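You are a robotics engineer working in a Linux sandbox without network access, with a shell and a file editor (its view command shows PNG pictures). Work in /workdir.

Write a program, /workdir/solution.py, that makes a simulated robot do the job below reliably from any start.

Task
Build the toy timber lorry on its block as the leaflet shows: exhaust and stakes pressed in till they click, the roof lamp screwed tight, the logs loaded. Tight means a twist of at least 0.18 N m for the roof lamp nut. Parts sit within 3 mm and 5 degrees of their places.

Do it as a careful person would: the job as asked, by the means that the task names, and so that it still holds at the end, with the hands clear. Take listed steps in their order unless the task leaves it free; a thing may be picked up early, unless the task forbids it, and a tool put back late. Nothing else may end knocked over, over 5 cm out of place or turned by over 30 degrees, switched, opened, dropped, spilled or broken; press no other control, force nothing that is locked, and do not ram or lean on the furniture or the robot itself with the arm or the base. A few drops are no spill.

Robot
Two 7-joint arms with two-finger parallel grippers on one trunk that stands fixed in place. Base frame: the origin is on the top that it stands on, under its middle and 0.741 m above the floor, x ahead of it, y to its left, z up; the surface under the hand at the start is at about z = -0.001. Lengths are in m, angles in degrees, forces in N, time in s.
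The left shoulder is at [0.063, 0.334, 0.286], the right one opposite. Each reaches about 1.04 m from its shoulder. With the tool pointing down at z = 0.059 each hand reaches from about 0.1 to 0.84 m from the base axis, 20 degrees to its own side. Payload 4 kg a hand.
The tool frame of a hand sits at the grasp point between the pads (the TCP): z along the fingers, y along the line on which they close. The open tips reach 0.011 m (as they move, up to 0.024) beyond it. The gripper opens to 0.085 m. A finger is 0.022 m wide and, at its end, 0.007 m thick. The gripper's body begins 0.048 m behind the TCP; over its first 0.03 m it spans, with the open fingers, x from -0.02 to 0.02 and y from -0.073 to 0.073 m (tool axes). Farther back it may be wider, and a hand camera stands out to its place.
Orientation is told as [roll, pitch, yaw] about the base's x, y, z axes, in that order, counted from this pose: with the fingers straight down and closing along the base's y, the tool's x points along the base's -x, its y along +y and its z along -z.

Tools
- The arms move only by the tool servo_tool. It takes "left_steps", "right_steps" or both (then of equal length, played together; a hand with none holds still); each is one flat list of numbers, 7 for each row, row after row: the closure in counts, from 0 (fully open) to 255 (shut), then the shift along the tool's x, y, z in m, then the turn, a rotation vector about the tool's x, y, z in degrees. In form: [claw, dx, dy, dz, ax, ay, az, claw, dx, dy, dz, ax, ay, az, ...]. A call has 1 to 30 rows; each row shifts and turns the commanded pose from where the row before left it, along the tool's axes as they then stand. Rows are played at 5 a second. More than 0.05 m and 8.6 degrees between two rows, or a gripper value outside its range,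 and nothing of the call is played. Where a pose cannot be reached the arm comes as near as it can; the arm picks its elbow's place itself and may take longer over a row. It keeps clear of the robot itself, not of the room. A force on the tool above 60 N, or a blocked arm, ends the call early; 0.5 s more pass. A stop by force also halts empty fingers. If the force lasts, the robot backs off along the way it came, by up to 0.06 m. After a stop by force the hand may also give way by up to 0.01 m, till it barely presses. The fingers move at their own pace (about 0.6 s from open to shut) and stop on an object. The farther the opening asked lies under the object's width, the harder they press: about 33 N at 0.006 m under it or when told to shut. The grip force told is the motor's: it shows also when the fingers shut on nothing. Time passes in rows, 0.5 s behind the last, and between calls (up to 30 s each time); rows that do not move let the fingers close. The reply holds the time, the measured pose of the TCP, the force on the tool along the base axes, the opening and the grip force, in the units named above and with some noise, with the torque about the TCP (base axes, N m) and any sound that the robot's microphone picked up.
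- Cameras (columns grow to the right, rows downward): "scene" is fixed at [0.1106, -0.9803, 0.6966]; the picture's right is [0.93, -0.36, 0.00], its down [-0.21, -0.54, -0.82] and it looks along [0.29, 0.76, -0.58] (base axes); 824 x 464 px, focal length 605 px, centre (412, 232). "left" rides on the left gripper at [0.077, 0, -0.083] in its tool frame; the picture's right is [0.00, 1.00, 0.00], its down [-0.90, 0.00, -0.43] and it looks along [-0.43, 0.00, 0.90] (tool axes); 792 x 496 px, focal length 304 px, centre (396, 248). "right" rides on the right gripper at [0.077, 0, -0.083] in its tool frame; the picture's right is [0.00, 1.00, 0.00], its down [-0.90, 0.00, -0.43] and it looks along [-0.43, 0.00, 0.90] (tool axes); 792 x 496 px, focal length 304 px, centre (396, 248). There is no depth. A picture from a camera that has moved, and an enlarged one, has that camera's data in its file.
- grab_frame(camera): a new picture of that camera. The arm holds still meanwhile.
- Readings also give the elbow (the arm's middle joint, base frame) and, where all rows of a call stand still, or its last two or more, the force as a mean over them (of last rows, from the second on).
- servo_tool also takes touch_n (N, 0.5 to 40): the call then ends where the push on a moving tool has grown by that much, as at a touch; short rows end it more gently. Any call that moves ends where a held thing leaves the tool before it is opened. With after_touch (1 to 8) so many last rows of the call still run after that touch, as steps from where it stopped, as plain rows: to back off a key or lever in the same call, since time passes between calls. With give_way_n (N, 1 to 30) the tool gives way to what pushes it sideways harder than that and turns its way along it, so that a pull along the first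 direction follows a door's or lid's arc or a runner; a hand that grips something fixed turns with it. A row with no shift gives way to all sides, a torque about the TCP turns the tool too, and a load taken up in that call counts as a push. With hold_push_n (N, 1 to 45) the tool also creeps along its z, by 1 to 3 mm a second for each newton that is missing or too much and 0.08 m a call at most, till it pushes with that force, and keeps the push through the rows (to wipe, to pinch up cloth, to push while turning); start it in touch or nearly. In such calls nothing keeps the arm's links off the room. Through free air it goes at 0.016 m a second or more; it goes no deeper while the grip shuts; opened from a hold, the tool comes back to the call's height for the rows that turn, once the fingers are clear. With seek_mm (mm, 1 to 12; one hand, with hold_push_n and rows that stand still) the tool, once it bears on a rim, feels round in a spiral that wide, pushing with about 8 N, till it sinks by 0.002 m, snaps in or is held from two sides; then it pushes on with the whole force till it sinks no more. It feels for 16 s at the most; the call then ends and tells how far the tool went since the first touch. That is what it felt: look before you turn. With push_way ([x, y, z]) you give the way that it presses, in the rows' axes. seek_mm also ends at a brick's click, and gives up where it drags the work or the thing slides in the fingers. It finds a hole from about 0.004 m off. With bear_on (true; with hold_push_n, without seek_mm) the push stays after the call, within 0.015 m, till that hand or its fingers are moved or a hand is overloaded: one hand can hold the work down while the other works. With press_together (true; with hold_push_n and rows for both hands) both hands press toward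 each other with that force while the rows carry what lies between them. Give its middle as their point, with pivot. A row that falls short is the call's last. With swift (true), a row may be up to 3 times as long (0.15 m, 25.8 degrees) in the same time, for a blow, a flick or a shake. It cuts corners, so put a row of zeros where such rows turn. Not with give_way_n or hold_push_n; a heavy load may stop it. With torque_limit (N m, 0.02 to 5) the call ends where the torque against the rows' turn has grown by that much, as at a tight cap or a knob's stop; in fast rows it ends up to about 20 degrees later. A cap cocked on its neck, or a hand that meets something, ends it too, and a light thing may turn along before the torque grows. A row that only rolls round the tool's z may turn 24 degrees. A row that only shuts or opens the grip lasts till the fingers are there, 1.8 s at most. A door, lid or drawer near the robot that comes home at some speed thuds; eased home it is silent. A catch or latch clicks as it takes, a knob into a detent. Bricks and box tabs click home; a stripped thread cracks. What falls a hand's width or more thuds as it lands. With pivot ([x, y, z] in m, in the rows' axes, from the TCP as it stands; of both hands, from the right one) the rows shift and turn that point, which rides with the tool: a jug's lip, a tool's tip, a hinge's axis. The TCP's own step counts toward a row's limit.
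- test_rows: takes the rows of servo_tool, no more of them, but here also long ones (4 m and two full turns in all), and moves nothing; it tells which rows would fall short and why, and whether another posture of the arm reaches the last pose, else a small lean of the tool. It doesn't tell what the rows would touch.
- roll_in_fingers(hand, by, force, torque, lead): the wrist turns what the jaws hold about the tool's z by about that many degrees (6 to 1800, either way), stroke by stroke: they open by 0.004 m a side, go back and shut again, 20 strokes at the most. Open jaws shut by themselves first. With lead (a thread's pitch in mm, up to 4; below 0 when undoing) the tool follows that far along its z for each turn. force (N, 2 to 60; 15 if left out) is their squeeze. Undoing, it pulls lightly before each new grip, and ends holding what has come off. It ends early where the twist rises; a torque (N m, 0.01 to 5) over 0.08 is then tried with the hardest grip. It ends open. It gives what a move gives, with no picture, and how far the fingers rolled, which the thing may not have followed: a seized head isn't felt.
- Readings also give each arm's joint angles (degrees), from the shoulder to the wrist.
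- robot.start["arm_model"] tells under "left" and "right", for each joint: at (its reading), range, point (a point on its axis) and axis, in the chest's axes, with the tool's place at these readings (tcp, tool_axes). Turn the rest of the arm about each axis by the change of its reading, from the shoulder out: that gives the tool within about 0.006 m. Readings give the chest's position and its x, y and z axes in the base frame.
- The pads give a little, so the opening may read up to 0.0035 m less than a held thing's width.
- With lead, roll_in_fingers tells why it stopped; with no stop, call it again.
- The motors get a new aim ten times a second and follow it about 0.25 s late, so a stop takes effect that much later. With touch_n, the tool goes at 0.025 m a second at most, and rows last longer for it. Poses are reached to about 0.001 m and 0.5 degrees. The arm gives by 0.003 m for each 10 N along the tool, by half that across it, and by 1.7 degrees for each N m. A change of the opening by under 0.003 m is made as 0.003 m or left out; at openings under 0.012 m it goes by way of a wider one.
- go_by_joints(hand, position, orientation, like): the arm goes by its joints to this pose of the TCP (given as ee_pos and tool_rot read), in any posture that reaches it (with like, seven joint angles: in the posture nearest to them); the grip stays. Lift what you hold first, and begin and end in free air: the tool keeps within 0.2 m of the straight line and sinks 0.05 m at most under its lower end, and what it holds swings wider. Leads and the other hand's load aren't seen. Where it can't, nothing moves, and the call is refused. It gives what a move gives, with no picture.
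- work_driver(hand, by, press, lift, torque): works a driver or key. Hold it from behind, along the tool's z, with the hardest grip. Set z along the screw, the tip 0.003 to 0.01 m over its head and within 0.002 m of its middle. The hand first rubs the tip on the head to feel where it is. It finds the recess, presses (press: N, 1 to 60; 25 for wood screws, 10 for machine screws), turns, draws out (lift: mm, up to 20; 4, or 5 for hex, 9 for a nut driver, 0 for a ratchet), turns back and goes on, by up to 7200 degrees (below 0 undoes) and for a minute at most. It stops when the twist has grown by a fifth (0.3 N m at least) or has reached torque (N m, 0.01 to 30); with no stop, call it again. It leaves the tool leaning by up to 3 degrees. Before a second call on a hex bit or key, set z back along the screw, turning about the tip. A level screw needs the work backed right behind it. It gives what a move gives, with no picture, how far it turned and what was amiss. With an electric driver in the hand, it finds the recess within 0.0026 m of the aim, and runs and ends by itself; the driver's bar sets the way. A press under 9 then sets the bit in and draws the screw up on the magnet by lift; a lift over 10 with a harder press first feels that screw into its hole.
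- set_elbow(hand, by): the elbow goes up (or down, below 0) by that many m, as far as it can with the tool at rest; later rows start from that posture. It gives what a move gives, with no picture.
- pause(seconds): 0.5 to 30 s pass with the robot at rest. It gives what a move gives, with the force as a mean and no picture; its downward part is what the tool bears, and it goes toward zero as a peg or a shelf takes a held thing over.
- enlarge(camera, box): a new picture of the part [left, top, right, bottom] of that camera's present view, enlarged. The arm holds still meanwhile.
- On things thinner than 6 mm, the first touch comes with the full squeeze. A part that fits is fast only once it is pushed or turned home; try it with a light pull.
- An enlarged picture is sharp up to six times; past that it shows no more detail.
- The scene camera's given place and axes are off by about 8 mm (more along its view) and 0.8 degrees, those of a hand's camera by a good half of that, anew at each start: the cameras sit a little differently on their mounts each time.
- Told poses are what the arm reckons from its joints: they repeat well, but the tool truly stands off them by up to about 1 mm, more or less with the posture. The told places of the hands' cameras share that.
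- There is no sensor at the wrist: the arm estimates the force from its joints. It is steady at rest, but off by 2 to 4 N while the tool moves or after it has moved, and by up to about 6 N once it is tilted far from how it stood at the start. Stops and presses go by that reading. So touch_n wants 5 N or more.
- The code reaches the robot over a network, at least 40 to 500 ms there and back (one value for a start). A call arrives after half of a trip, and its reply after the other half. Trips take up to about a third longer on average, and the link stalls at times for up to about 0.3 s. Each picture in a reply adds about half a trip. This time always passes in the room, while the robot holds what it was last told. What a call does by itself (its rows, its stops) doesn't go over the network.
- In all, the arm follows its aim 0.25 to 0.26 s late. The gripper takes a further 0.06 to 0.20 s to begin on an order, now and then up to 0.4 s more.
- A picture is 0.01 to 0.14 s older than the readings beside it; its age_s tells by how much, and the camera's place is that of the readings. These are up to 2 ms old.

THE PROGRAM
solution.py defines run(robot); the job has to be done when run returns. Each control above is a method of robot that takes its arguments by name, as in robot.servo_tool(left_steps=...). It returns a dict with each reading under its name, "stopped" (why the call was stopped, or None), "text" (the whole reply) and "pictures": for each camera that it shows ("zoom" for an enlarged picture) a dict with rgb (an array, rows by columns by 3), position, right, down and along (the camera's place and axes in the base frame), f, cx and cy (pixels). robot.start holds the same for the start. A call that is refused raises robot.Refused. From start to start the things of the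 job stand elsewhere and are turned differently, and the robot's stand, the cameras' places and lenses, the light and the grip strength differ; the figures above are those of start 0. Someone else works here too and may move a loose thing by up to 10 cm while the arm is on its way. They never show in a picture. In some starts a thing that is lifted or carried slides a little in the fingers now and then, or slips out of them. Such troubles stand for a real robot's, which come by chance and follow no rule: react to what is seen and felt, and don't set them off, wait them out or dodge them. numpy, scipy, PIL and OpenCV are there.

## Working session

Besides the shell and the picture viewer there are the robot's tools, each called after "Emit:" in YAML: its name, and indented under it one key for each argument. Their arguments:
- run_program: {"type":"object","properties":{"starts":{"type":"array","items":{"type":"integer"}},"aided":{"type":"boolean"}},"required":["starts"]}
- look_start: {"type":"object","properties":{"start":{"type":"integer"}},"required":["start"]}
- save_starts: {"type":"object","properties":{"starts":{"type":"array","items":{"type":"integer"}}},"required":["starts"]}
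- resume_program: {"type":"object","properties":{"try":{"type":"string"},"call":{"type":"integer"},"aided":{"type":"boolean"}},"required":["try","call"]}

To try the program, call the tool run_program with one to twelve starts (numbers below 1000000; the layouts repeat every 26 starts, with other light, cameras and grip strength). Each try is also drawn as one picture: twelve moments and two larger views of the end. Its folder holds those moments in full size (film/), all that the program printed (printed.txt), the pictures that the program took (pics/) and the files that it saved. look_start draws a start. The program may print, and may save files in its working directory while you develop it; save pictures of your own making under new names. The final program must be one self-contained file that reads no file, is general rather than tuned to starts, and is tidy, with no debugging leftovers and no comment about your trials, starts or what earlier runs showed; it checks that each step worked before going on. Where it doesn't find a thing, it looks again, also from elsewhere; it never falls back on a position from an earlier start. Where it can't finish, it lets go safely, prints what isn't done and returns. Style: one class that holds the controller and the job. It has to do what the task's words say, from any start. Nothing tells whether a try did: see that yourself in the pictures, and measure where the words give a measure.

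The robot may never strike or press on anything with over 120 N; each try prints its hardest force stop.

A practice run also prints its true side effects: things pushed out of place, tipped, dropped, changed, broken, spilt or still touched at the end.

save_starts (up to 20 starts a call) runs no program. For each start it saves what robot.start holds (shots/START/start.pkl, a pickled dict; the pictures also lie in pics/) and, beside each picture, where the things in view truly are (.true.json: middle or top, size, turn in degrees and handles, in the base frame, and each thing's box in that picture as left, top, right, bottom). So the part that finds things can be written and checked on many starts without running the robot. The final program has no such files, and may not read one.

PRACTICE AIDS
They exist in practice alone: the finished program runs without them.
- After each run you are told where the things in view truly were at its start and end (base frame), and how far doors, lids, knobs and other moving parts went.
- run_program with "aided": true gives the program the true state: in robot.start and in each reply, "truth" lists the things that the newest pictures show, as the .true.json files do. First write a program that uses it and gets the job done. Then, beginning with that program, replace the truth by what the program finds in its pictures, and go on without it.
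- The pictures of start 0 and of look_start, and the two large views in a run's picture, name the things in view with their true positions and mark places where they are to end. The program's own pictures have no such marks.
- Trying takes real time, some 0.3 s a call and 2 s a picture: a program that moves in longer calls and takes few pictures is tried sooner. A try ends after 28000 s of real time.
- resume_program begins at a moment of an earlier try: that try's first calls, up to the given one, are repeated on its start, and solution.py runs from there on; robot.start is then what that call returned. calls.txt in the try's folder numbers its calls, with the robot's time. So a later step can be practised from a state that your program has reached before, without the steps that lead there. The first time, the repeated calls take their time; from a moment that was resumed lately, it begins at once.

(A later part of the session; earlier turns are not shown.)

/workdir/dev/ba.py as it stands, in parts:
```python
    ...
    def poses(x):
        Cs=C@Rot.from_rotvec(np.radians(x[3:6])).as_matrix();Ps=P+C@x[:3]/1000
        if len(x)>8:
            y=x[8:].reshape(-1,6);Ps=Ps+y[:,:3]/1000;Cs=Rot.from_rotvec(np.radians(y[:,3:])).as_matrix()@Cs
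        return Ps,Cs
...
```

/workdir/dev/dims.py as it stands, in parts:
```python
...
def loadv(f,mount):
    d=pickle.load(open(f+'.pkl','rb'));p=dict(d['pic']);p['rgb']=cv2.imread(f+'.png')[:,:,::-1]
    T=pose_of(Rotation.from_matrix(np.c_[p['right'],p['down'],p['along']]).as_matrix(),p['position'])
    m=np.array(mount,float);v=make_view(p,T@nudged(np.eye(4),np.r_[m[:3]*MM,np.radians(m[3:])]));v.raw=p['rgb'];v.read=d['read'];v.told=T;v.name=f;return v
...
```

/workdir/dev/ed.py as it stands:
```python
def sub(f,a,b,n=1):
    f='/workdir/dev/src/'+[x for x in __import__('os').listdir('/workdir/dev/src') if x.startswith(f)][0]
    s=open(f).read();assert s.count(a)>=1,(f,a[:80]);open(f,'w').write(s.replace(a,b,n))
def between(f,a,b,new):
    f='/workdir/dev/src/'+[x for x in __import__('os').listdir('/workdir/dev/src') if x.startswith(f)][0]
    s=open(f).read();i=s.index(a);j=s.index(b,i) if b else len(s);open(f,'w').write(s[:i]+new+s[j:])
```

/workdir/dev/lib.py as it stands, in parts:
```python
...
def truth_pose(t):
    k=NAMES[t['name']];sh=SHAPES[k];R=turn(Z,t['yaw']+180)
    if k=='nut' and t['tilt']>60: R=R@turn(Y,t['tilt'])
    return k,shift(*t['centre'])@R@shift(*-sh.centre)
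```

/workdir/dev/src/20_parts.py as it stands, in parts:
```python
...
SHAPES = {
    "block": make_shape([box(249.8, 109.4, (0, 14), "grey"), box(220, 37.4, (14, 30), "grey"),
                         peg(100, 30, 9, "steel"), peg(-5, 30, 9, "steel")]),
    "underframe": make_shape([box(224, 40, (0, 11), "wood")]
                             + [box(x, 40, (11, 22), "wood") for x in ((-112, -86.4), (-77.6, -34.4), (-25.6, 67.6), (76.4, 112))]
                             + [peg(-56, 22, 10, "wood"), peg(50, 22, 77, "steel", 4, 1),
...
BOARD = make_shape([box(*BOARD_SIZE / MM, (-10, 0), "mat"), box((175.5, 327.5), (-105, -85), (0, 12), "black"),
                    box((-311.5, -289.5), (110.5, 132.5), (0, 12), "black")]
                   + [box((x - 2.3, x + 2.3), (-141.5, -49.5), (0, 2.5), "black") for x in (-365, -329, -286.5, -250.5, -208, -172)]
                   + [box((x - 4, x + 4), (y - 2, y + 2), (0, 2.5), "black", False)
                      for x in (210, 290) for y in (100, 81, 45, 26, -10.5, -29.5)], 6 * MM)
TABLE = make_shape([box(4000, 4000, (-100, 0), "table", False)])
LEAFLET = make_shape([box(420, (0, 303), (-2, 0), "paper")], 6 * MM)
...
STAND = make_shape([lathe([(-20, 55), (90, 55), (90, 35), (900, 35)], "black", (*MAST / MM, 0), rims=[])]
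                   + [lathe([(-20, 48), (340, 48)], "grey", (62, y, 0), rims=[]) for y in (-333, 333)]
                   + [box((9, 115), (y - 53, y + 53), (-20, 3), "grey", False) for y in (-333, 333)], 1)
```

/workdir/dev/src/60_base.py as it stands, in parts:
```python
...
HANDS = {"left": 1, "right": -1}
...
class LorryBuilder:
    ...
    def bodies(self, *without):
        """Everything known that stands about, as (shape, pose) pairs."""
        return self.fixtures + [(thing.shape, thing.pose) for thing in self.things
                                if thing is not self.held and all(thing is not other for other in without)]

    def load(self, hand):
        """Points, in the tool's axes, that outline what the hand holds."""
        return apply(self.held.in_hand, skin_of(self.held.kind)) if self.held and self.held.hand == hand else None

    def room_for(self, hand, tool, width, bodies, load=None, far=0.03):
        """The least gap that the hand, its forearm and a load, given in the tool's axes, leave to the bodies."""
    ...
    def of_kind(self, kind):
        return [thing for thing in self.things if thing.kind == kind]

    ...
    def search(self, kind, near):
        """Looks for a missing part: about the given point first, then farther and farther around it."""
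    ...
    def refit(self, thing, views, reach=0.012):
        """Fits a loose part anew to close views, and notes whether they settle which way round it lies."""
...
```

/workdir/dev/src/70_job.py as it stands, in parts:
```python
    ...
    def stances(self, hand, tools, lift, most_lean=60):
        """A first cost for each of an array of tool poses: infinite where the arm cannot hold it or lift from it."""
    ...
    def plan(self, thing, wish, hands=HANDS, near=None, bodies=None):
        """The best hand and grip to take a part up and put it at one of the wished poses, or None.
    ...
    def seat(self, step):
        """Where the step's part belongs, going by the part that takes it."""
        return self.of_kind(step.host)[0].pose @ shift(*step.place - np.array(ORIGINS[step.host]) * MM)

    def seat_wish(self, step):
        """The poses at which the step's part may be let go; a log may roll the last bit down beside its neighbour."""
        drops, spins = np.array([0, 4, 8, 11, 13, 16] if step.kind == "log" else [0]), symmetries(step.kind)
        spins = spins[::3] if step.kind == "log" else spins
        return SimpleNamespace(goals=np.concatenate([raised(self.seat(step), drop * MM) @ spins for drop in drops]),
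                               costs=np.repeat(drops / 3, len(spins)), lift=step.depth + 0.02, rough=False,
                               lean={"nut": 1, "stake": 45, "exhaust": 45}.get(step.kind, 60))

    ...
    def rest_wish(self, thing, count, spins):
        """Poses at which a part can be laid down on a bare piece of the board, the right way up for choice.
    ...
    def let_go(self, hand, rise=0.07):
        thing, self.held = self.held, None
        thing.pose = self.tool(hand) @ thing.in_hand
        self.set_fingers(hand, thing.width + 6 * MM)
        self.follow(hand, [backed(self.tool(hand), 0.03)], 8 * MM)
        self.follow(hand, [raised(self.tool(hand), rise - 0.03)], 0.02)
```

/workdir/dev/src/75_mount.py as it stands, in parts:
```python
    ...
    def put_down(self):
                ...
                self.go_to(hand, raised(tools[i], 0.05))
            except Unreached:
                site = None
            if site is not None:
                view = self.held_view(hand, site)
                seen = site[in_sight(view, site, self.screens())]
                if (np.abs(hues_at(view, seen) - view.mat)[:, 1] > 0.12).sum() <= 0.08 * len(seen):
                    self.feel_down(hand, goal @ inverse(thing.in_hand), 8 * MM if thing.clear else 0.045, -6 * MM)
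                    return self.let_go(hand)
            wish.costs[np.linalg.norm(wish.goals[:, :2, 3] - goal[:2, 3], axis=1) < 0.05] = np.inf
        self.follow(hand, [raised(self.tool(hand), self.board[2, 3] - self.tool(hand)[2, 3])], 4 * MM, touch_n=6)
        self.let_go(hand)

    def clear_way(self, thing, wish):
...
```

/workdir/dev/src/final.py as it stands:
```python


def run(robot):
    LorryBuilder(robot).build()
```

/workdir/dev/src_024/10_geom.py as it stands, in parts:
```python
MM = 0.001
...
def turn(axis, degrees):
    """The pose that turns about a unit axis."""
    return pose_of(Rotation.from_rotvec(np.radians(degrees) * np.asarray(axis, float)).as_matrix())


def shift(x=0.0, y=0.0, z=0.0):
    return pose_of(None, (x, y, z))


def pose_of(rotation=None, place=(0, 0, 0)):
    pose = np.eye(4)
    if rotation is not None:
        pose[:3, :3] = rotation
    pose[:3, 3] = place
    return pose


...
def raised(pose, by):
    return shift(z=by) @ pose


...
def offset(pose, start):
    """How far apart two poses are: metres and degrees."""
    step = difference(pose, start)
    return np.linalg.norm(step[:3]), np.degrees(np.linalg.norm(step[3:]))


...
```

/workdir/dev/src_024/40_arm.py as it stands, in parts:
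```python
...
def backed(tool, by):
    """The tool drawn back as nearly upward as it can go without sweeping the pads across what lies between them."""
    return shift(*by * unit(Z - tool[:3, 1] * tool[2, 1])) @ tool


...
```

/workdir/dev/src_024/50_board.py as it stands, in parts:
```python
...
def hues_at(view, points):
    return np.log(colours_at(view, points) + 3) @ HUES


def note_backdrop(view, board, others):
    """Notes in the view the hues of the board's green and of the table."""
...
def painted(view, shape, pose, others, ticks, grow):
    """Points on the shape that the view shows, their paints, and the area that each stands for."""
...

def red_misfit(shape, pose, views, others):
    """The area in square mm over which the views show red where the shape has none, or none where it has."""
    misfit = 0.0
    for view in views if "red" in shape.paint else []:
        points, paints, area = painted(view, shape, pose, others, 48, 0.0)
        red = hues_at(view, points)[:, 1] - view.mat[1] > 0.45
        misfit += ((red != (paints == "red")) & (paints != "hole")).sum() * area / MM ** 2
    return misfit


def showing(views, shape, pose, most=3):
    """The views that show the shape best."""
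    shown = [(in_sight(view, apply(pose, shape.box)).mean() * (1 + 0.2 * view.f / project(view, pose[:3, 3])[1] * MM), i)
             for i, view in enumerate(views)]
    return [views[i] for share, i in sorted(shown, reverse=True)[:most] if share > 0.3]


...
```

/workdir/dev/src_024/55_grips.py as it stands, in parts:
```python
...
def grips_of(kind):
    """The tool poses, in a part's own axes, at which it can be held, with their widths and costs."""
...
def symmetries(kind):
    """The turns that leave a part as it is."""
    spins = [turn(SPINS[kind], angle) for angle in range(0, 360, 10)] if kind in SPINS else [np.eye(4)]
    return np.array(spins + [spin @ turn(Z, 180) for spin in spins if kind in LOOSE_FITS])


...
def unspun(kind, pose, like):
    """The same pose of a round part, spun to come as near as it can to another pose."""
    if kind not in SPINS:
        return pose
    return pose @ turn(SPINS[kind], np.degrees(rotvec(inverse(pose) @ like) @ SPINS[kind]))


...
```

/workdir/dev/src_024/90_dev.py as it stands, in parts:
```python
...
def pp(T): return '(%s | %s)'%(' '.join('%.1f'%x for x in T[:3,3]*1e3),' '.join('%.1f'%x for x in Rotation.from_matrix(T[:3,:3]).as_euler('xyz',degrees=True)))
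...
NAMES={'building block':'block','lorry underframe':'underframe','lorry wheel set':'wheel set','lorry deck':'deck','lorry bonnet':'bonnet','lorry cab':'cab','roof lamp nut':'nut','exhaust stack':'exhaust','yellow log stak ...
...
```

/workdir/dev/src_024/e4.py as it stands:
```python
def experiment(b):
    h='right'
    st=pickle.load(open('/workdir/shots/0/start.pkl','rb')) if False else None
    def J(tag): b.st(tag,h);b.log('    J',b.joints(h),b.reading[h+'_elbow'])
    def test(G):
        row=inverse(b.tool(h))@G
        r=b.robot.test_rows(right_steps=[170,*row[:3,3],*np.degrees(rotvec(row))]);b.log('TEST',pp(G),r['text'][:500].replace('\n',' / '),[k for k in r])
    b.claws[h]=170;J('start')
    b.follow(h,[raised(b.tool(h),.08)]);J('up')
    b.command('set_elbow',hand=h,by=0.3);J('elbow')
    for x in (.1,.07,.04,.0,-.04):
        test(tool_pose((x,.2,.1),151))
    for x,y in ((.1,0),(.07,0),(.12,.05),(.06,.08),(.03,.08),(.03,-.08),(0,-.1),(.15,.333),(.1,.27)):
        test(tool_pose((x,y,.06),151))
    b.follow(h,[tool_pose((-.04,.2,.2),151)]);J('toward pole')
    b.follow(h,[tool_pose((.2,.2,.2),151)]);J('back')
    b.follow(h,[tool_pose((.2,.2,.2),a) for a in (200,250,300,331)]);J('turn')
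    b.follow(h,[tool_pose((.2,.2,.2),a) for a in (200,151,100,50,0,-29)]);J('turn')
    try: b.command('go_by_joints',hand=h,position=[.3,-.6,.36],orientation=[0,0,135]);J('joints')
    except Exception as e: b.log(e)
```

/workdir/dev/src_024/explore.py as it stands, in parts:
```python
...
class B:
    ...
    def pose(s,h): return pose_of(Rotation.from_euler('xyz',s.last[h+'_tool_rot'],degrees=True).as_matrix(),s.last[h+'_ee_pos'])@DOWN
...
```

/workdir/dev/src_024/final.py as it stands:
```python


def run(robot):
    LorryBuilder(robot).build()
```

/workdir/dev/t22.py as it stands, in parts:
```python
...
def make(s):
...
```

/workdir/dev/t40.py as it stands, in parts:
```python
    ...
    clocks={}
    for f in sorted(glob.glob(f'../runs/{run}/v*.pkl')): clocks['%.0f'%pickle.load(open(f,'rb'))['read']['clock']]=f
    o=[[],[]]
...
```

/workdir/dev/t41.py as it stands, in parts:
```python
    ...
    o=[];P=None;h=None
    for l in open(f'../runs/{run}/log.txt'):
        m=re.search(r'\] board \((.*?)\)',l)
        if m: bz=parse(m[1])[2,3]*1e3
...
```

View /workdir/dev/m.png

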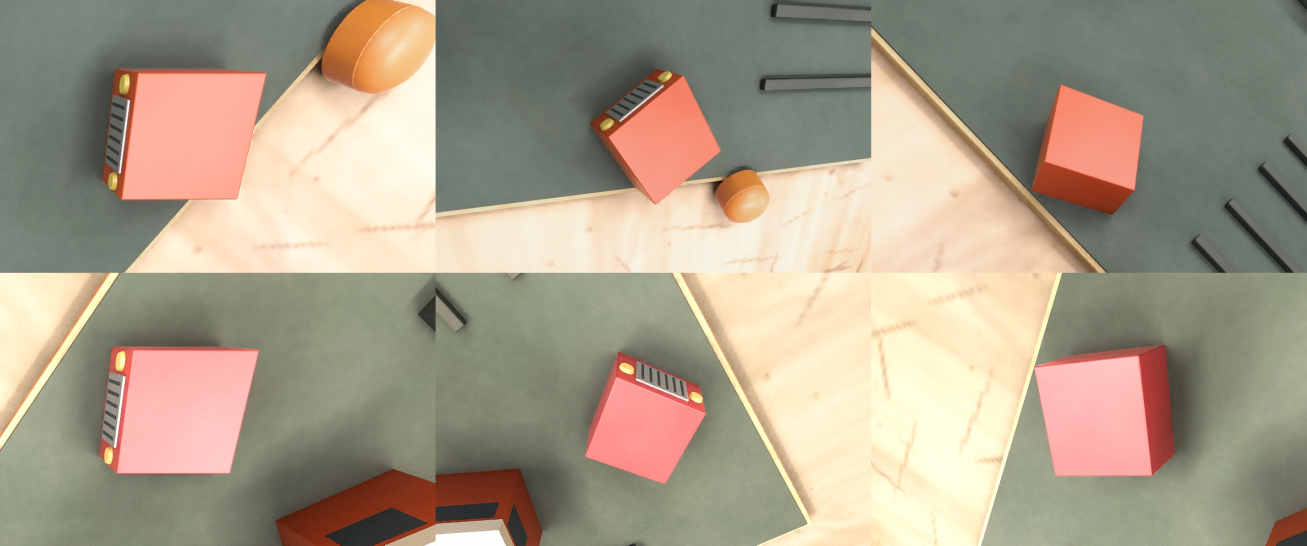

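```bash
cd /workdir/dev; cat > t43.py <<'EOF'
# orientation decisions on saved single views
from t22 import *
import re,warnings;warnings.filterwarnings('ignore',message='Gimbal')
def parse(s):
    a=[float(x) for x in s.replace('|',' ').split()];return pose_of(Rotation.from_euler('xyz',a[3:],degrees=True).as_matrix(),np.array(a[:3])*MM)
class O(Off):
    def log(s,*a): s.last=a
    def error(s,*a): return ''
kinds=sys.argv[1].split(',');st=pickle.load(open('/workdir/shots/0/start.pkl','rb'));tot={}
for run in sys.argv[2:]:
    L=open(f'../runs/{run}/log.txt').read();m=re.search(r'\] board \((.*?)\)',L)
    if not m: continue
    b=O(SimpleNamespace(start=st));b.board=parse(m[1]);b.floor=[(BOARD,b.board),(TABLE,raised(b.board,-.01))];b.fixtures=[(STAND,np.eye(4)),(LEAFLET,b.board@shift(0,.193,-.004)@turn(X,60.4))]+b.floor
    clocks={f:pickle.load(open(f,'rb'))['read']['clock'] for f in glob.glob(f'../runs/{run}/v*.pkl')}
    for kind in kinds:
        for c,p in re.findall(r'\[\d+ (\d+)s c\d+\] refit %s \((.*?)\) share 0.[6-9]'%kind,L)[:3]:
            f=min(clocks,key=lambda f:abs(clocks[f]-int(c)));v=loadv(f);note_backdrop(v,b.board,b.fixtures[:2])
            T=[t for t in v.d['truth'] or [] if NAMES.get(t['name'])==kind]
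            if not T or T[0]['tilt']>25: continue
            P=parse(p);true=truth_pose(T[0])[1]
            b.things=[SimpleNamespace(kind=k,shape=SHAPES[k],pose=Q,placed=False,clear=False) for k,Q in (truth_pose(t) for t in v.d['truth'] if t['name'] in NAMES and NAMES[t['name']]!=kind)]
            th=SimpleNamespace(kind=kind,shape=SHAPES[kind],pose=P,placed=False,clear=False);b.things.append(th)
            ok=b.refit(th,[v]);right=offset(unspun(kind,th.pose,true),true)[1]<35
            key=(kind,bool(ok),bool(th.clear),bool(right));tot[key]=tot.get(key,0)+1
            if not ok or (th.clear and not right) or (not right and th.pose[2,2]<.8): print(f[8:-4],key,*b.last[3:],flush=True)
print('kind ok clear right',sorted(tot.items()))
EOF
R=$(cd ../runs; ls -d 02[1245]_* 027_*); python t43.py bonnet $R > o1.txt 2>&1 &
sleep 5; cat > /tmp/e.py <<'EOF'
from ed import *
between('50','def red_misfit(','def showing(','''def red_misfit(shape, pose, views, others):
    """The area in square mm over which the views show plain red where the shape has none, or not even a pale red where it has."""
    misfit = 0.0
    for view in views if "red" in shape.paint else []:
        points, paints, area = painted(view, shape, pose, others, 48, 0.0)
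        redness = hues_at(view, points)[:, 1] - view.mat[1]
        misfit += np.where(np.isin(paints, ("red", "hole")), redness < 0.27, redness > 0.45).sum() * area / MM ** 2
    return misfit


''')
sub('75','''                    return self.let_go(hand)
''','''                    thing.clear = False
                    return self.let_go(hand)
''')
sub('75','''4 * MM, touch_n=6)
        self.let_go(hand)''','''4 * MM, touch_n=6)
        thing.clear = False
        self.let_go(hand)''')
EOF
PYTHONPATH=. python /tmp/e.py; python t43.py bonnet $R > o2.txt 2>&1; wait; cat o1.txt o2.txt | cut -c1-220
```

```text
027_start31/v059 ('bonnet', True, True, False) share 0.81 rating 0.87 [(75, 966), (100, 1045), (55, 1121), (55, 1178), (69, 1243)] 
027_start35/v056 ('bonnet', True, True, False) share 0.76 rating 0.79 [(54, 2061), (81, 2144), (33, 2220), (44, 2243), (33, 2247)] 
027_start35/v058 ('bonnet', True, False, False) share 0.82 rating 0.95 [(54, 1708), (54, 1720), (68, 1811), (69, 1827), (40, 1796)] 
kind ok clear right [(('bonnet', True, False, False), 28), (('bonnet', True, False, True), 15), (('bonnet', True, True, False), 2), (('bonnet', True, True, True), 33)]
kind ok clear right [(('bonnet', True, False, False), 24), (('bonnet', True, False, True), 22), (('bonnet', True, True, True), 32)]
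```

```bash
cd /workdir/dev; R=$(cd ../runs; ls -d 02[1245]_* 027_*); python t43.py cab,block $R > o1.txt 2>&1 & python t43.py deck,underframe,nut,stake,exhaust $R > o2.txt 2>&1; wait; cat o1.txt o2.txt | cut -c1-420; sed -n 1,56p src/50_board.py; sed -n 76,171p src/50_board.py; sed -n 197,260p src/50_board.py
```

```text
kind ok clear right [(('block', True, False, False), 1), (('block', True, False, True), 1), (('block', True, True, True), 58), (('cab', True, False, True), 1), (('cab', True, True, True), 52)]
025_start25/v058 ('nut', True, False, False) share 0.67 rating 0.92 [(13, 0), (12, 0), (-4, 0), (-6, 0), (-11, 0)] 
027_start33/v065 ('nut', False, False, True) share 0.00 rating 0.13 [(-14, 0), (-23, 0), (-28, 0), (-30, 0), (-40, 0)] 
kind ok clear right [(('deck', True, True, True), 64), (('exhaust', True, True, True), 16), (('nut', False, False, True), 1), (('nut', True, False, False), 1), (('nut', True, True, True), 53), (('stake', True, True, True), 81), (('underframe', True, True, True), 61)]


# ---------------------------------------------------------------- finding things in pictures

def locate_board(views):
    """The rough pose of the green board, whichever way round, and how well the views bear it out."""
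    cell = 0.01
    ground = grid(np.arange(-0.2, 1.2, cell), np.arange(-0.9, 0.9, cell), [0.01])
    green, seen = np.zeros((2, len(ground)), np.float32)
    for view in views:
        visible = in_sight(view, ground)
        dark_green = np.log(colours_at(view, ground[visible]) + 3) @ (-1, 1.15, -0.3) + 0.725
        green[visible] += np.clip(dark_green / 0.08, -1, 1)
        seen[visible] += 1
    evidence = (green / np.maximum(seen, 1)).reshape(140, -1)
    around = grid(*[np.arange(-50, 51) * cell] * 2, [0])
    best = (-np.inf, None)
    for yaw in range(-180, 0, 3):
        beyond = (np.abs(apply(turn(Z, -yaw), around)[:, :2]) - BOARD_SIZE / 2).max(axis=1)
        kernel = np.select([beyond < -0.05, beyond < 0, beyond < 0.05], [0.25, 1, -1]).reshape(101, 101)
        scores = cv2.filter2D(evidence, -1, kernel / kernel[kernel > 0].sum(), borderType=cv2.BORDER_CONSTANT).ravel()
        scores[ground[:, 0] < 0.15] = -1
        if scores.max() > best[0]:
            best = (scores.max(), shift(*ground[scores.argmax()]) @ turn(Z, yaw))
    return best[::-1]


def best_match(shape, poses, shifts, views, slack, others=(), most=80):
    """The best of the poses, each tried with every shift, and its score."""
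    scores = np.array([match(shape, pose, shifts, views, slack, others, most) for pose in poses])
    i, j = np.unravel_index(scores.argmax(), scores.shape)
    return shift(*shifts[j]) @ poses[i], scores[i, j]


def square(reach, step, heights=(0,)):
    """Level shifts up to the reach, at each of the heights."""
    ticks = np.arange(-round(reach / step), round(reach / step) + 1) * step
    return grid(ticks, ticks, heights)


def fit_board(rough, views):
    fits = []
    for way in (0, 180):
        poses = [rough @ turn(Z, way + angle) for angle in range(-3, 4)]
        start = best_match(BOARD, poses, square(0.03, 5 * MM, (-0.01, 0, 0.01)), views, 5 * MM)[0]
        fits.append(fit(BOARD, start, views, [0.02, 0.02, 0.01, 0.01, 0.01, 2], reach=8 * MM))
    return max(fits, key=lambda found: found.share)


def fit_leaflet(board, views):
    """The leaflet leans back behind the board."""
    poses = [board @ shift(0, 0.21, -7 * MM) @ turn(Z, angle) @ turn(X, 60.4) for angle in range(-16, 17, 2)]
    start = best_match(LEAFLET, poses, square(0.09, 6 * MM), views, 5 * MM, most=120)[0]
    return fit(LEAFLET, start, views, [0.02, 0.02, 2 * MM, 1, 0.01, 3], reach=8 * MM, axes=board)



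def likeness(view, points, paints):
    """How likely it is, by the colour alone, that the view shows one of the paints at the points."""
    hues = hues_at(view, points) - view.mat
    classes = dict(PAINTS, mat=((0, 0, 0), (0.3, 0.04, 0.05)), table=(view.table - view.mat, (0.15, 0.04, 0.06)))
    density = {name: (1 + (((hues - mean) / spread) ** 2).sum(axis=1) / 6) ** -4.5 / np.prod(spread)
               for name, (mean, spread) in classes.items()}
    own = sum(density[name] for name in paints if name in density)
    return own / (own + density["mat"] + density["table"] + 0.3 * sum(density.values()) - 0.3 * own + 0.3)


def resting(shape, face):
    """The shape's pose when it lies on that face, with its heart over the origin."""
    x, y, _ = apply(face, shape.heart)
    return shift(-x, -y, -apply(face, shape.box)[:, 2].min()) @ face


def footprint(shape, pose, cell):
    """The cells that the shape covers as seen from above."""
    spots = square(shape.size * 1.3 + 0.02, cell)
    return np.uint8(np.isfinite(top_of([(shape, pose)], spots))).reshape(round(len(spots) ** 0.5), -1)


def edge_field(image):
    """Two planes that tell the doubled direction of the image's edges, each edge with a strength near 1."""
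    gx, gy = (cv2.Sobel(np.float32(image), cv2.CV_32F, dx, 1 - dx, scale=1 / 8).reshape(*image.shape[:2], -1) for dx in (1, 0))
    field = ((gx + 1j * gy) ** 2).sum(axis=2)
    field /= np.abs(field) + 0.04 ** 2
    return np.stack([field.real, field.imag])


def correlate(image, kernel):
    return cv2.filter2D(image, -1, np.float32(kernel), borderType=cv2.BORDER_CONSTANT)


def perches(shape, pose, spots, spot):
    """How a part at a spot may lie: level and, where the ground has a step, leaning on that."""
    near = spots[np.linalg.norm(spots[..., :2] - spot[:2], axis=2) < 0.8 * shape.size + 5 * MM]
    low, step = near[:, 2].min(), np.ptp(near[:, 2])
    if not 5 * MM < step < 0.016:
        return [shift(*spot)]
    uphill = unit((near[:, 2] - near[:, 2].mean()) @ (near - spot) * (1, 1, 0))
    lean = np.degrees(np.arctan2(step, 0.75 * np.ptp(apply(pose, shape.box) @ uphill)))
    height = apply(pose, shape.heart)[2]
    return [shift(*spot), shift(*spot[:2], low + 0.65 * step + height) @ turn(np.cross(uphill, Z), lean) @ shift(z=-height)]


def propose(kind, face, views, spots, others, most):
    """Rough poses at which the colours and edges in the views suggest a part that lies on this face."""
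    shape, rest, size = SHAPES[kind], resting(SHAPES[kind], face), spots.shape[:2]
    points = spots.reshape(-1, 3) + apply(rest, shape.heart) * Z
    paints = {"wheel set": ["tyre", "cream"], "cab": ["red", "cream"]}.get(kind, shape.paint[:1])
    clues, count = np.zeros((3, len(points)), np.float32), np.zeros(len(points), np.float32)
    for view in views:
        seen = in_sight(view, points, others)
        clues[0, seen] += likeness(view, points[seen], paints)
        clues[1:, seen] += edge_field(np.log(colours_at(view, points) + 3).reshape(*size, 3)).reshape(2, -1)[:, seen]
        count[seen] += 1
    chances, *edges = (clues / np.maximum(count, 1)).reshape(3, *size)
    cell = np.linalg.norm(spots[0, 1, :2] - spots[0, 0, :2])
    upright = kind in SPINS and abs(face[2, :3] @ SPINS[kind]) > 0.9
    yaws, scores = [0] if upright else np.arange(0, 180, 4 if shape.size > 0.1 else 6 if shape.size > 0.05 else 15), []
    for yaw in yaws:
        inside = footprint(shape, turn(Z, yaw) @ rest, cell)
        rim, border = cv2.dilate(inside, np.ones((9, 9))) - cv2.dilate(inside, np.ones((3, 3))), edge_field(inside)
        scores.append(np.maximum(correlate(chances, inside / inside.sum() - 0.8 * rim / rim.sum()), 0)
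                      + 0.5 * sum(map(correlate, edges, border / np.hypot(*border).sum())))
    scores = np.array(scores)
    best, found = scores.max(axis=0), []
    while len(found) < most and best.max() > 0.1:
        i, j = np.unravel_index(best.argmax(), best.shape)
        yaw = yaws[scores[:, i, j].argmax()]
        found.append((best[i, j], perches(shape, turn(Z, yaw) @ rest, spots, spots[i, j]), yaw, rest))
        best[np.linalg.norm(spots[..., :2] - spots[i, j, :2], axis=2) < np.clip(0.6 * shape.size, 0.02, 0.04)] = 0
    return found


def painted(view, shape, pose, others, ticks, grow):
    """Points on the shape that the view shows, their paints, and the area that each stands for."""
    eye, (pixels, depths) = view.camera[:3, 3], project(view, apply(pose, shape.box))
    rays = rays_through(view, grid(*np.linspace(pixels.min(axis=0), pixels.max(axis=0), ticks).T))
    depth, solid = cast(shape, apply(inverse(pose), eye), rays @ pose[:3, :3], grow)
    points, paints = eye + rays[depth < 9] * depth[depth < 9, None], shape.paint[solid[depth < 9]]
    seen = in_sight(view, points, others)
    return points[seen], paints[seen], np.ptp(pixels, axis=0).prod() * (depths.mean() / view.f / ticks) ** 2


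def colouring(shape, pose, views, others):
    """How well the colours in the views suit the shape at this pose, from 0 to 1."""
    chances = [np.zeros(1)]
    for view in views:
        points, paints, _ = painted(view, shape, pose, others, 24, -0.5 * MM)
        chances += [likeness(view, points[paints == paint], [paint]) for paint in PAINTS if paint in paints]
    return np.concatenate(chances).mean()



def examine(kind, proposal, views, others):
    """Fits a proposal to the edges, each way round, and rates it by edges and colours together."""
    shape, (_, places, yaw, rest) = SHAPES[kind], proposal
    views = showing(views, shape, places[0] @ turn(Z, yaw) @ rest)
    if not views:
        return None
    sides = np.ptp(apply(rest, shape.box)[:, :2], axis=0)
    upright = kind in SPINS and abs(rest[2, :3] @ SPINS[kind]) > 0.9
    ways = [0] if upright or kind in LOOSE_FITS else range(0, 360, 90 if sides.max() < 1.4 * sides.min() else 180)
    turns = [0] if upright else np.arange(-3, 4) * (2 if shape.size > 0.1 else 4 if shape.size > 0.05 else 10)
    shifts = square(np.clip(0.33 * shape.size, 9 * MM, 0.024), 2.5 * MM)
    starts = [best_match(shape, [place @ turn(Z, yaw + way + angle) @ rest for angle in turns], shifts, views, 3 * MM, others)
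              for way in ways for place in places]
    if max(score for _, score in starts) < 0.4:
        return None
    fits = [fit(shape, pose, views, [6 * MM, 6 * MM, 3 * MM, 8, 8, 10], others) for pose, score in starts
            if score > max(score for _, score in starts) - 0.12]
    best = max(fits, key=lambda found: found.support)
    best.rating = rating(shape, best, views, others)
    return best


def apart(shape, pose, poses):
    """Whether a part at the pose leaves room for its like at the other poses."""
    core = np.r_[[shape.heart], shape.bulges[:, :3]]
    return all(np.linalg.norm(points[0] - shape.heart) > 0.011 and (distance(shape, points) < 0).mean() < 0.2
               for points in (apply(inverse(other) @ pose, core) for other in poses))


def detect(kind, count, views, spots, others, taken=(), hints=()):
    """Up to so many parts of a kind, at the hinted poses or over a grid of spots, apart from the poses already taken."""
    shape, found = SHAPES[kind], []
    for pose in hints:
        one = fit(shape, pose, showing(views, shape, pose) or views[:1], [3 * MM, 3 * MM, 0.3 * MM, 0.3, 0.3, 1], others)
        one.rating, one.hint = rating(shape, one, views, others), 1
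        if one.rating > 0.9 and apart(shape, one.pose, taken) and len(found) < count:
            found.append(one)
    if len(found) == count:
        return found
    for faces, sure in ((RESTS[kind][:1], 1.0), (RESTS[kind][1:], 1.05)):
        proposals = [(face, proposal) for face in faces
                     for proposal in propose(kind, FACES[face], views, spots, others, count + len(taken) + 11)]
        proposals = sorted(proposals, key=lambda pair: -pair[1][0])[:count + len(taken) + max(11, 3 * len(faces))]
        for rank, (face, proposal) in enumerate(proposals):
            if sum(one.rating > sure for one in found) >= count and (
                    rank > count + 2 or proposal[0] < 0.7 * min(one.hint for one in found)):
                break
            one = examine(kind, proposal, views, others)
            if one and apart(shape, one.pose, taken):
                one.rating, one.hint = one.rating - (0.15 if shape.size > 0.1 else 0.03) * (face > 0), proposal[0]
                ranked, found = sorted(found + [one], key=lambda other: -other.rating), []
                for other in ranked:
                    if len(found) < count and apart(shape, other.pose, [kept.pose for kept in found]):
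                        found.append(other)
        if sum(one.rating > 1.0 for one in found) >= count and kind != "nut":
            break
    return [one for one in found if one.rating > 0.72]
```

```bash
cd /workdir/dev; sed -n 58,72p ../runs/027_start33/log.txt | grep -v host | cut -c1-330; echo; sed -n 392,423p ../runs/027_start42/log.txt | grep -v 'refit\|NONE' | cut -c1-250; sed -n 113,130p ../runs/027_start35/log.txt | cut -c1-200
```

```text
[108 246s c40] plan wheel set left 6.8 grip (-10.8 37.9 33.6 | 180.0 30.0 180.0) pick (196.7 -210.9 60.6 | 172.1 -17.2 150.2) put (624.3 -76.2 81.9 | 180.0 -0.1 165.8) 27
[116 272s c40] refit wheel set (163.5 -231.3 23.2 | -7.3 0.0 147.8) share 0.74 rating 0.99 [(87, 0)] err [ 0.5 -1.3  1.2] yaw -0 tilt 8
[116 272s c41] plan wheel set left 6.7 grip (-10.8 37.9 33.6 | 180.0 30.0 180.0) pick (197.4 -212.7 57.7 | 172.2 -19.8 150.5) put (624.3 -76.2 81.9 | 180.0 -0.1 165.8) 27
[120 277s c41] refit wheel set (163.1 -231.0 22.7 | -7.3 0.0 147.9) share 0.76 rating 1.01 [(166, 0)] err [ 0.1 -1.   0.7] yaw -0 tilt 8
[120 277s c41] plan wheel set left 6.6 grip (-10.8 37.9 33.6 | 180.0 30.0 180.0) pick (197.0 -212.4 57.1 | 172.3 -19.8 150.5) put (624.3 -76.2 81.9 | 180.0 -0.1 165.8) 27
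[124 284s c41] gripped wheel set width 14.0 of 13.3 off (-0.2 -0.1 -0.6 | 0.1 0.3 -0.1) 28.8
[131 297s c41] in hand wheel set (-1.5 0.1 0.1 | -0.3 1.5 0.2) 0.85
[131 297s c42] lorry (1.1 -1.2 1.3 | 0.2 0.1 0.0) 0.92
[133 302s c42] fly by joints left (663.3 -31.8 186.8 | -179.8 -0.2 165.9) (624.8 -77.8 109.7 | -180.0 -0.1 166.1) [ 30.8  73.9 -52.5   1.1  52.  105.6 162.4] (array([ 35.703,  66.155,   0.   ,  30.551,  -0.091,  83.41 , 158.174]), np.float64(10.825641323314414))
[134 302s c42] TROUBLE it found no way there; nothing moved 
[136 305s c42] put down at (354.9 -1.8 26.3 | -0.0 30.0 169.6) tool (341.0 -37.6 61.3 | -179.7 -0.0 -10.1)
[140 314s c42] in hand wheel set (-1.6 0.1 0.4 | 0.0 2.7 -0.0) 0.86
[143 322s c42]   > servo_tool | stopped in row 12 (left hand): TOUCH
[143 322s c42]   down (0.2 0.0 -0.5 | 0.1 0.1 -0.2) [0.8, 2.1, 1.0]

[745 1506s c127] drag log left (180.5 -295.1 38.4 | 165.0 0.0 -1.9) [-0.999  0.033  0.   ]
[755 1567s c127]   > servo_tool | stopped in row 21 (left hand): TOUCH
[755 1567s c127]   down (0.3 -0.9 1.2 | 0.1 0.0 0.2) [0.6, -2.4, 0.9]
[768 1603s c130] plan log left 6.8 grip (0.0 0.0 23.2 | 180.0 0.0 0.0) pick (165.4 -302.9 27.7 | 170.0 0.0 -92.0) put (339.0 -131.6 116.1 | 180.0 -0.0 -90.3) 23
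[776 1628s c131] plan log left 6.9 grip (0.0 0.0 23.2 | 180.0 0.0 0.0) pick (164.4 -303.8 27.2 | 170.0 0.0 -92.2) put (339.0 -131.6 116.1 | 180.0 -0.0 -90.3) 23
[780 1634s c133] plan log left 6.8 grip (0.0 0.0 23.2 | 180.0 0.0 0.0) pick (164.4 -303.7 27.4 | 170.0 -0.0 -92.1) put (339.0 -131.6 116.1 | 180.0 -0.0 -90.3) 23
[783 1640s c133]   short (-1.0 -0.1 -16.3 | 0.1 0.1 -0.2)
[784 1642s c133]   short (-1.0 -0.1 -16.3 | 0.1 0.1 -0.2)
[785 1644s c133] TROUBLE the fingers do not get down to the log 
[785 1644s c134] plan log left 6.9 grip (0.0 0.0 23.2 | 180.0 0.0 0.0) pick (164.4 -303.7 27.4 | -170.0 0.0 87.9) put (339.0 -131.6 116.1 | 180.0 -0.0 -90.3) 23
[789 1653s c135] plan log left 6.7 grip (0.0 0.0 23.2 | 180.0 0.0 180.0) pick (164.7 -303.5 27.2 | -170.0 0.0 88.1) put (339.0 -131.6 116.1 | 180.0 -0.0 -90.3) 23
[792 1657s c137] plan log left 6.7 grip (0.0 0.0 23.2 | 180.0 0.0 0.0) pick (164.9 -303.4 27.3 | -170.0 -0.0 88.0) put (339.0 -131.6 116.1 | 180.0 -0.0 -90.3) 23
[795 1664s c137]   short (0.0 -0.3 -15.0 | -0.0 0.3 0.1)
[796 1666s c137]   short (-0.1 -0.3 -15.0 | -0.0 0.3 0.1)
[797 1667s c137] TROUBLE the fingers do not get down to the log 
[797 1667s c139] plan log left 8.9 grip (17.7 0.0 21.2 | 180.0 -15.0 180.0) pick (161.5 -285.5 25.8 | -180.0 -15.0 -92.0) put (339.1 -113.9 118.2 | 180.0 -15.0 -90.3) 23
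[802 1678s c140] plan log left 8.6 grip (18.0 0.0 22.4 | 180.0 -15.0 180.0) pick (160.8 -285.7 26.9 | -180.0 -15.0 -92.1) put (339.1 -113.6 119.3 | 180.0 -15.0 -90.3) 30
[805 1683s c142] plan log left 8.5 grip (18.0 0.0 22.4 | 180.0 -15.0 180.0) pick (160.8 -285.6 27.0 | -180.0 -15.0 -92.1) put (339.1 -113.6 119.3 | 180.0 -15.0 -90.3) 30
[810 1692s c142] gripped log width 16.3 of 16.3 off (0.1 -0.4 0.3 | -0.1 0.2 -0.0) 39.4
[813 1696s c142] FORCED DROP log (216.8 -243.3 98.4 | 0.1 0.0 88.4)
[218 419s c41] plan deck right 18.5 grip (27.0 0.0 24.3 | 180.0 0.0 0.0) pick (177.8 89.9 23.8 | -180.0 0.0 79.6) put (445.7 -17.2 26.5 | 180.0 0.0 -100.5) 72
[223 425s c42] refit deck (173.8 63.6 -0.4 | -11.8 -0.1 79.6) share 0.95 rating 1.20 [(452, 0)] err [0.6 0.9 0.8] yaw -0 tilt 12
[223 425s c42] plan deck right 18.5 grip (27.0 0.0 24.3 | 180.0 0.0 0.0) pick (177.4 90.3 23.8 | 180.0 0.0 79.6) put (445.7 -17.2 26.5 | 180.0 0.0 -100.5) 72
[227 433s c42] gripped deck width 34.3 of 58.0 off (3.4 2.0 -8.2 | -0.0 0.5 0.2) 30.0
[229 436s c42] TROUBLE the fingers have not got the deck 
[229 436s c42] plan deck NONE
[232 439s c42] refit deck (164.4 66.5 -1.9 | -8.4 0.0 79.6) share 0.97 rating 1.22 [(233, 0)] err [-0.1  0.8  0.5] yaw -0 tilt 10
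[236 449s c43] refit deck (165.4 65.8 -1.5 | -9.8 -0.1 79.6) share 0.96 rating 1.21 [(455, 0)] err [0.6 0.1 0.8] yaw -0 tilt 10
[236 449s c43] plan deck NONE
[236 449s c43] plan deck NONE
[236 449s c44] plan deck right 22.9 grip (-22.8 -0.0 25.9 | 180.0 30.0 0.0) pick (156.9 44.1 23.9 | 168.7 29.4 73.9) put (450.0 -131.9 28.0 | -180.0 30.0 79.5) 72
[240 458s c44] refit deck (164.4 66.5 -2.1 | -7.1 -0.1 79.6) share 0.94 rating 1.19 [(218, 0)] err [0.2 0.7 0.3] yaw -0 tilt 10
[240 458s c45] plan deck right 12.1 grip (27.0 0.0 24.3 | 180.0 0.0 0.0) pick (166.4 93.5 22.0 | 172.9 -0.1 79.6) put (445.7 -17.2 26.5 | 180.0 0.0 -100.5) 72
[244 464s c45] refit deck (164.7 66.3 -1.3 | -9.4 -0.2 79.6) share 0.93 rating 1.18 [(401, 0)] err [0.1 0.6 1.1] yaw -0 tilt 10
[244 464s c46] plan deck right 20.6 grip (27.0 0.0 24.3 | 180.0 0.0 0.0) pick (168.6 93.0 23.0 | 180.0 0.0 79.6) put (445.7 -17.2 26.5 | 180.0 0.0 -100.5) 72
[248 471s c46] gripped deck width 7.9 of 58.0 off (3.8 -0.9 -6.5 | -0.0 0.4 -0.3) 31.0
[250 475s c46] TROUBLE the fingers have not got the deck 
[250 475s c46] plan deck left 8.9 grip (30.0 0.0 25.8 | 180.0 15.0 180.0) pick (166.0 96.5 24.2 | -170.3 15.0 -97.9) put (353.6 113.8 80.7 | -179.7 15.3 -100.6) 72
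```

```bash
cd /workdir/dev; sed -n 103,113p ../runs/027_start35/log.txt | cut -c1-200; grep '] board (' ../runs/027_start35/log.txt; cat > t44.py <<'EOF'
from t22 import *
import warnings;warnings.filterwarnings('ignore',message='Gimbal')
b=make(9);b.verbose=True
for st in b.steps[:4]:
    th=[t for t in b.of_kind(st.kind) if not t.placed]
    if th: th[0].pose=b.seat(st);th[0].placed=True
th=b.of_kind('deck')[0];print(pp(b.board))
th.pose=pose_of(Rotation.from_euler('xyz',(-11.8,-.1,79.6),degrees=True).as_matrix(),(.1738,.0636,-.0004+b.board[2,3]-.0021))
g=grips_of('deck');bodies=b.bodies(th);picks=th.pose@g.poses
for hand in HANDS:
    c=b.stances(hand,picks,.07);print(hand,np.isfinite(c).sum())
    for i in np.argsort(c+g.costs)[:6]:
        print(round(c[i]+g.costs[i],1),pp(g.poses[i]),[[(k,round(r/MM,1)) for k,bd in enumerate(bodies) if (r:=b.room_for(hand,backed(picks[i],l),.065,[bd],far=.006))<.005] for l in (0,.03,.1)])
b.plan(th,b.seat_wish(b.steps[4]));b.plan(th,b.rest_wish(th,2,symmetries('deck')))
EOF
python t44.py
```

```text
[199 379s c38]   down (0.1 0.5 0.1 | 0.2 -0.2 0.1) [0.1, 1.5, 1.2]
[204 385s c39] SITS wheel set (-0.2 -0.4 0.1 | 0.6 -0.0 0.0) 0.85
[204 385s c39] === STEP deck [0.    0.    0.052]
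[204 385s c39] plan deck NONE
[207 389s c39] refit deck (173.3 62.3 -1.1 | -11.9 0.0 79.5) share 0.95 rating 1.20 [(225, 0), (208, 0), (124, 0), (67, 0)] err [ 0.2 -0.3  0.2] yaw -1 tilt 12
[211 401s c40] refit deck (172.8 62.6 -1.0 | -11.9 0.0 79.5) share 0.94 rating 1.19 [(439, 0)] err [-0.4  0.   0.3] yaw -1 tilt 12
[211 401s c40] plan deck NONE
[211 401s c40] plan deck NONE
[211 401s c41] plan deck right 19.3 grip (27.0 0.0 24.3 | 180.0 0.0 0.0) pick (176.5 89.4 23.2 | 180.0 0.0 79.5) put (445.7 -17.2 26.5 | 180.0 0.0 -100.5) 72
[218 419s c41] refit deck (174.2 63.2 -0.4 | -12.0 -0.2 79.6) share 0.96 rating 1.21 [(229, 0)] err [1.  0.5 0.9] yaw -0 tilt 12
[218 419s c41] plan deck right 18.5 grip (27.0 0.0 24.3 | 180.0 0.0 0.0) pick (177.8 89.9 23.8 | -180.0 0.0 79.6) put (445.7 -17.2 26.5 | 180.0 0.0 -100.5) 72
[44 126s c4] board (364.6 83.1 2.1 | -0.0 0.0 -100.5) 0.8656164540648685 leaflet (28.9 183.9 -3.5 | 60.2 -0.0 0.0) 0.9673603939902002
[362.1  83.7   3. ] [   0.    0. -100.]
left 2
20.0 [52.5  0.  21.6] [180.  15. 180.] [[(3, np.float64(0.9))], [], []]
21.5 [98.8  0.  24.1] [180.  30. 180.] [[(3, np.float64(2.6))], [], []]
inf [103.    0.   25.8] [180.  15. 180.] [[], [], []]
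inf [87.5  0.  21.6] [180.  15. 180.] [[(3, np.float64(1.0))], [], []]
inf [95.8  0.  21.8] [180. -15.   0.] [[(3, np.float64(1.1))], [], []]
inf [88.1 -0.  19.7] [180. -15.   0.] [[(2, np.float64(3.7)), (3, np.float64(-0.9))], [], []]
right 20
10.6 [-16.8   0.   20.1] [180.  30.   0.] [[(2, np.float64(3.1)), (3, np.float64(-1.5))], [], []]
11.2 [-15.8   0.   21.9] [180.  30.   0.] [[(2, np.float64(4.8)), (3, np.float64(0.2))], [], []]
12.1 [-23.8  -0.   24.1] [180.  30.   0.] [[(3, np.float64(2.4))], [], []]
12.7 [-22.8  -0.   25.9] [180.  30.   0.] [[(3, np.float64(4.1))], [], []]
18.6 [-51.8   0.   20.1] [180.  30.   0.] [[(2, np.float64(3.1)), (3, np.float64(-1.6))], [], []]
19.2 [-50.8   0.   21.9] [180.  30.   0.] [[(2, np.float64(4.8)), (3, np.float64(0.1))], [], []]
    plan deck NONE
    plan deck right 17.0 grip [27.   0.  24.3] [180.   0.   0.] pick [177.5  90.4  24.7] [-180.     0.    79.6] put [449.  -16.8  27.3] [-180.    0. -100.] 72
```

```bash
cd /workdir/dev; ls; wc -l src/*; cat build.sh; cat ed.py; cat t44.py
```

```text
ba.py
build.sh
chk1.py
dims.py
ed.py
exp.sh
lay.py
laymap.py
lg.sh
lib.py
lib0.py
m.png
m2.png
mont.py
mounts.pkl
o1.txt
o2.txt
p.py
q.sh
s.sh
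src
src_020
src_024
t1.py
t10.py
t11.py
t12.py
t13.py
t14.py
t2.py
t20.py
t21.py
t22.py
t3.py
t30.py
t31.py
t32.py
t33.py
t34.py
t35.py
t36.py
t37.py
t38.py
t39.py
t4.py
t40.py
t41.py
t42.py
t43.py
t44.py
t5.py
t6.py
t7.py
t8.py
t9.py
     9 src/00_head.py
   227 src/10_geom.py
   119 src/20_parts.py
   183 src/30_fit.py
    79 src/40_arm.py
   254 src/50_board.py
   103 src/55_grips.py
   432 src/60_base.py
   255 src/70_job.py
   404 src/75_mount.py
    32 src/90_dev.py
    21 src/drop.py
    16 src/e1.py
    25 src/e2.py
    16 src/e3.py
    20 src/e4.py
    11 src/e5.py
    14 src/exp.py
    35 src/explore.py
     4 src/final.py
     7 src/main.py
     4 src/rec.py
  2270 total
#!/bin/bash
# build.sh main  -> dev build with that main; build.sh final -> stripped
cd /workdir/dev/src
if [ "$1" = final ]; then cat [0-8]*.py | grep -v '#DBG$' > ../../solution.py; cat final.py >> ../../solution.py
else cat [0-9]*.py $1.py > ../../solution.py; fi
cd ../..; python -c "exec(open('solution.py').read())" && wc -l solution.py
def sub(f,a,b,n=1):
    f='/workdir/dev/src/'+[x for x in __import__('os').listdir('/workdir/dev/src') if x.startswith(f)][0]
    s=open(f).read();assert s.count(a)>=1,(f,a[:80]);open(f,'w').write(s.replace(a,b,n))
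def between(f,a,b,new):
    f='/workdir/dev/src/'+[x for x in __import__('os').listdir('/workdir/dev/src') if x.startswith(f)][0]
    s=open(f).read();i=s.index(a);j=s.index(b,i) if b else len(s);open(f,'w').write(s[:i]+new+s[j:])
from t22 import *
import warnings;warnings.filterwarnings('ignore',message='Gimbal')
b=make(9);b.verbose=True
for st in b.steps[:4]:
    th=[t for t in b.of_kind(st.kind) if not t.placed]
    if th: th[0].pose=b.seat(st);th[0].placed=True
th=b.of_kind('deck')[0];print(pp(b.board))
th.pose=pose_of(Rotation.from_euler('xyz',(-11.8,-.1,79.6),degrees=True).as_matrix(),(.1738,.0636,-.0004+b.board[2,3]-.0021))
g=grips_of('deck');bodies=b.bodies(th);picks=th.pose@g.poses
for hand in HANDS:
    c=b.stances(hand,picks,.07);print(hand,np.isfinite(c).sum())
    for i in np.argsort(c+g.costs)[:6]:
        print(round(c[i]+g.costs[i],1),pp(g.poses[i]),[[(k,round(r/MM,1)) for k,bd in enumerate(bodies) if (r:=b.room_for(hand,backed(picks[i],l),.065,[bd],far=.006))<.005] for l in (0,.03,.1)])
b.plan(th,b.seat_wish(b.steps[4]));b.plan(th,b.rest_wish(th,2,symmetries('deck')))
```

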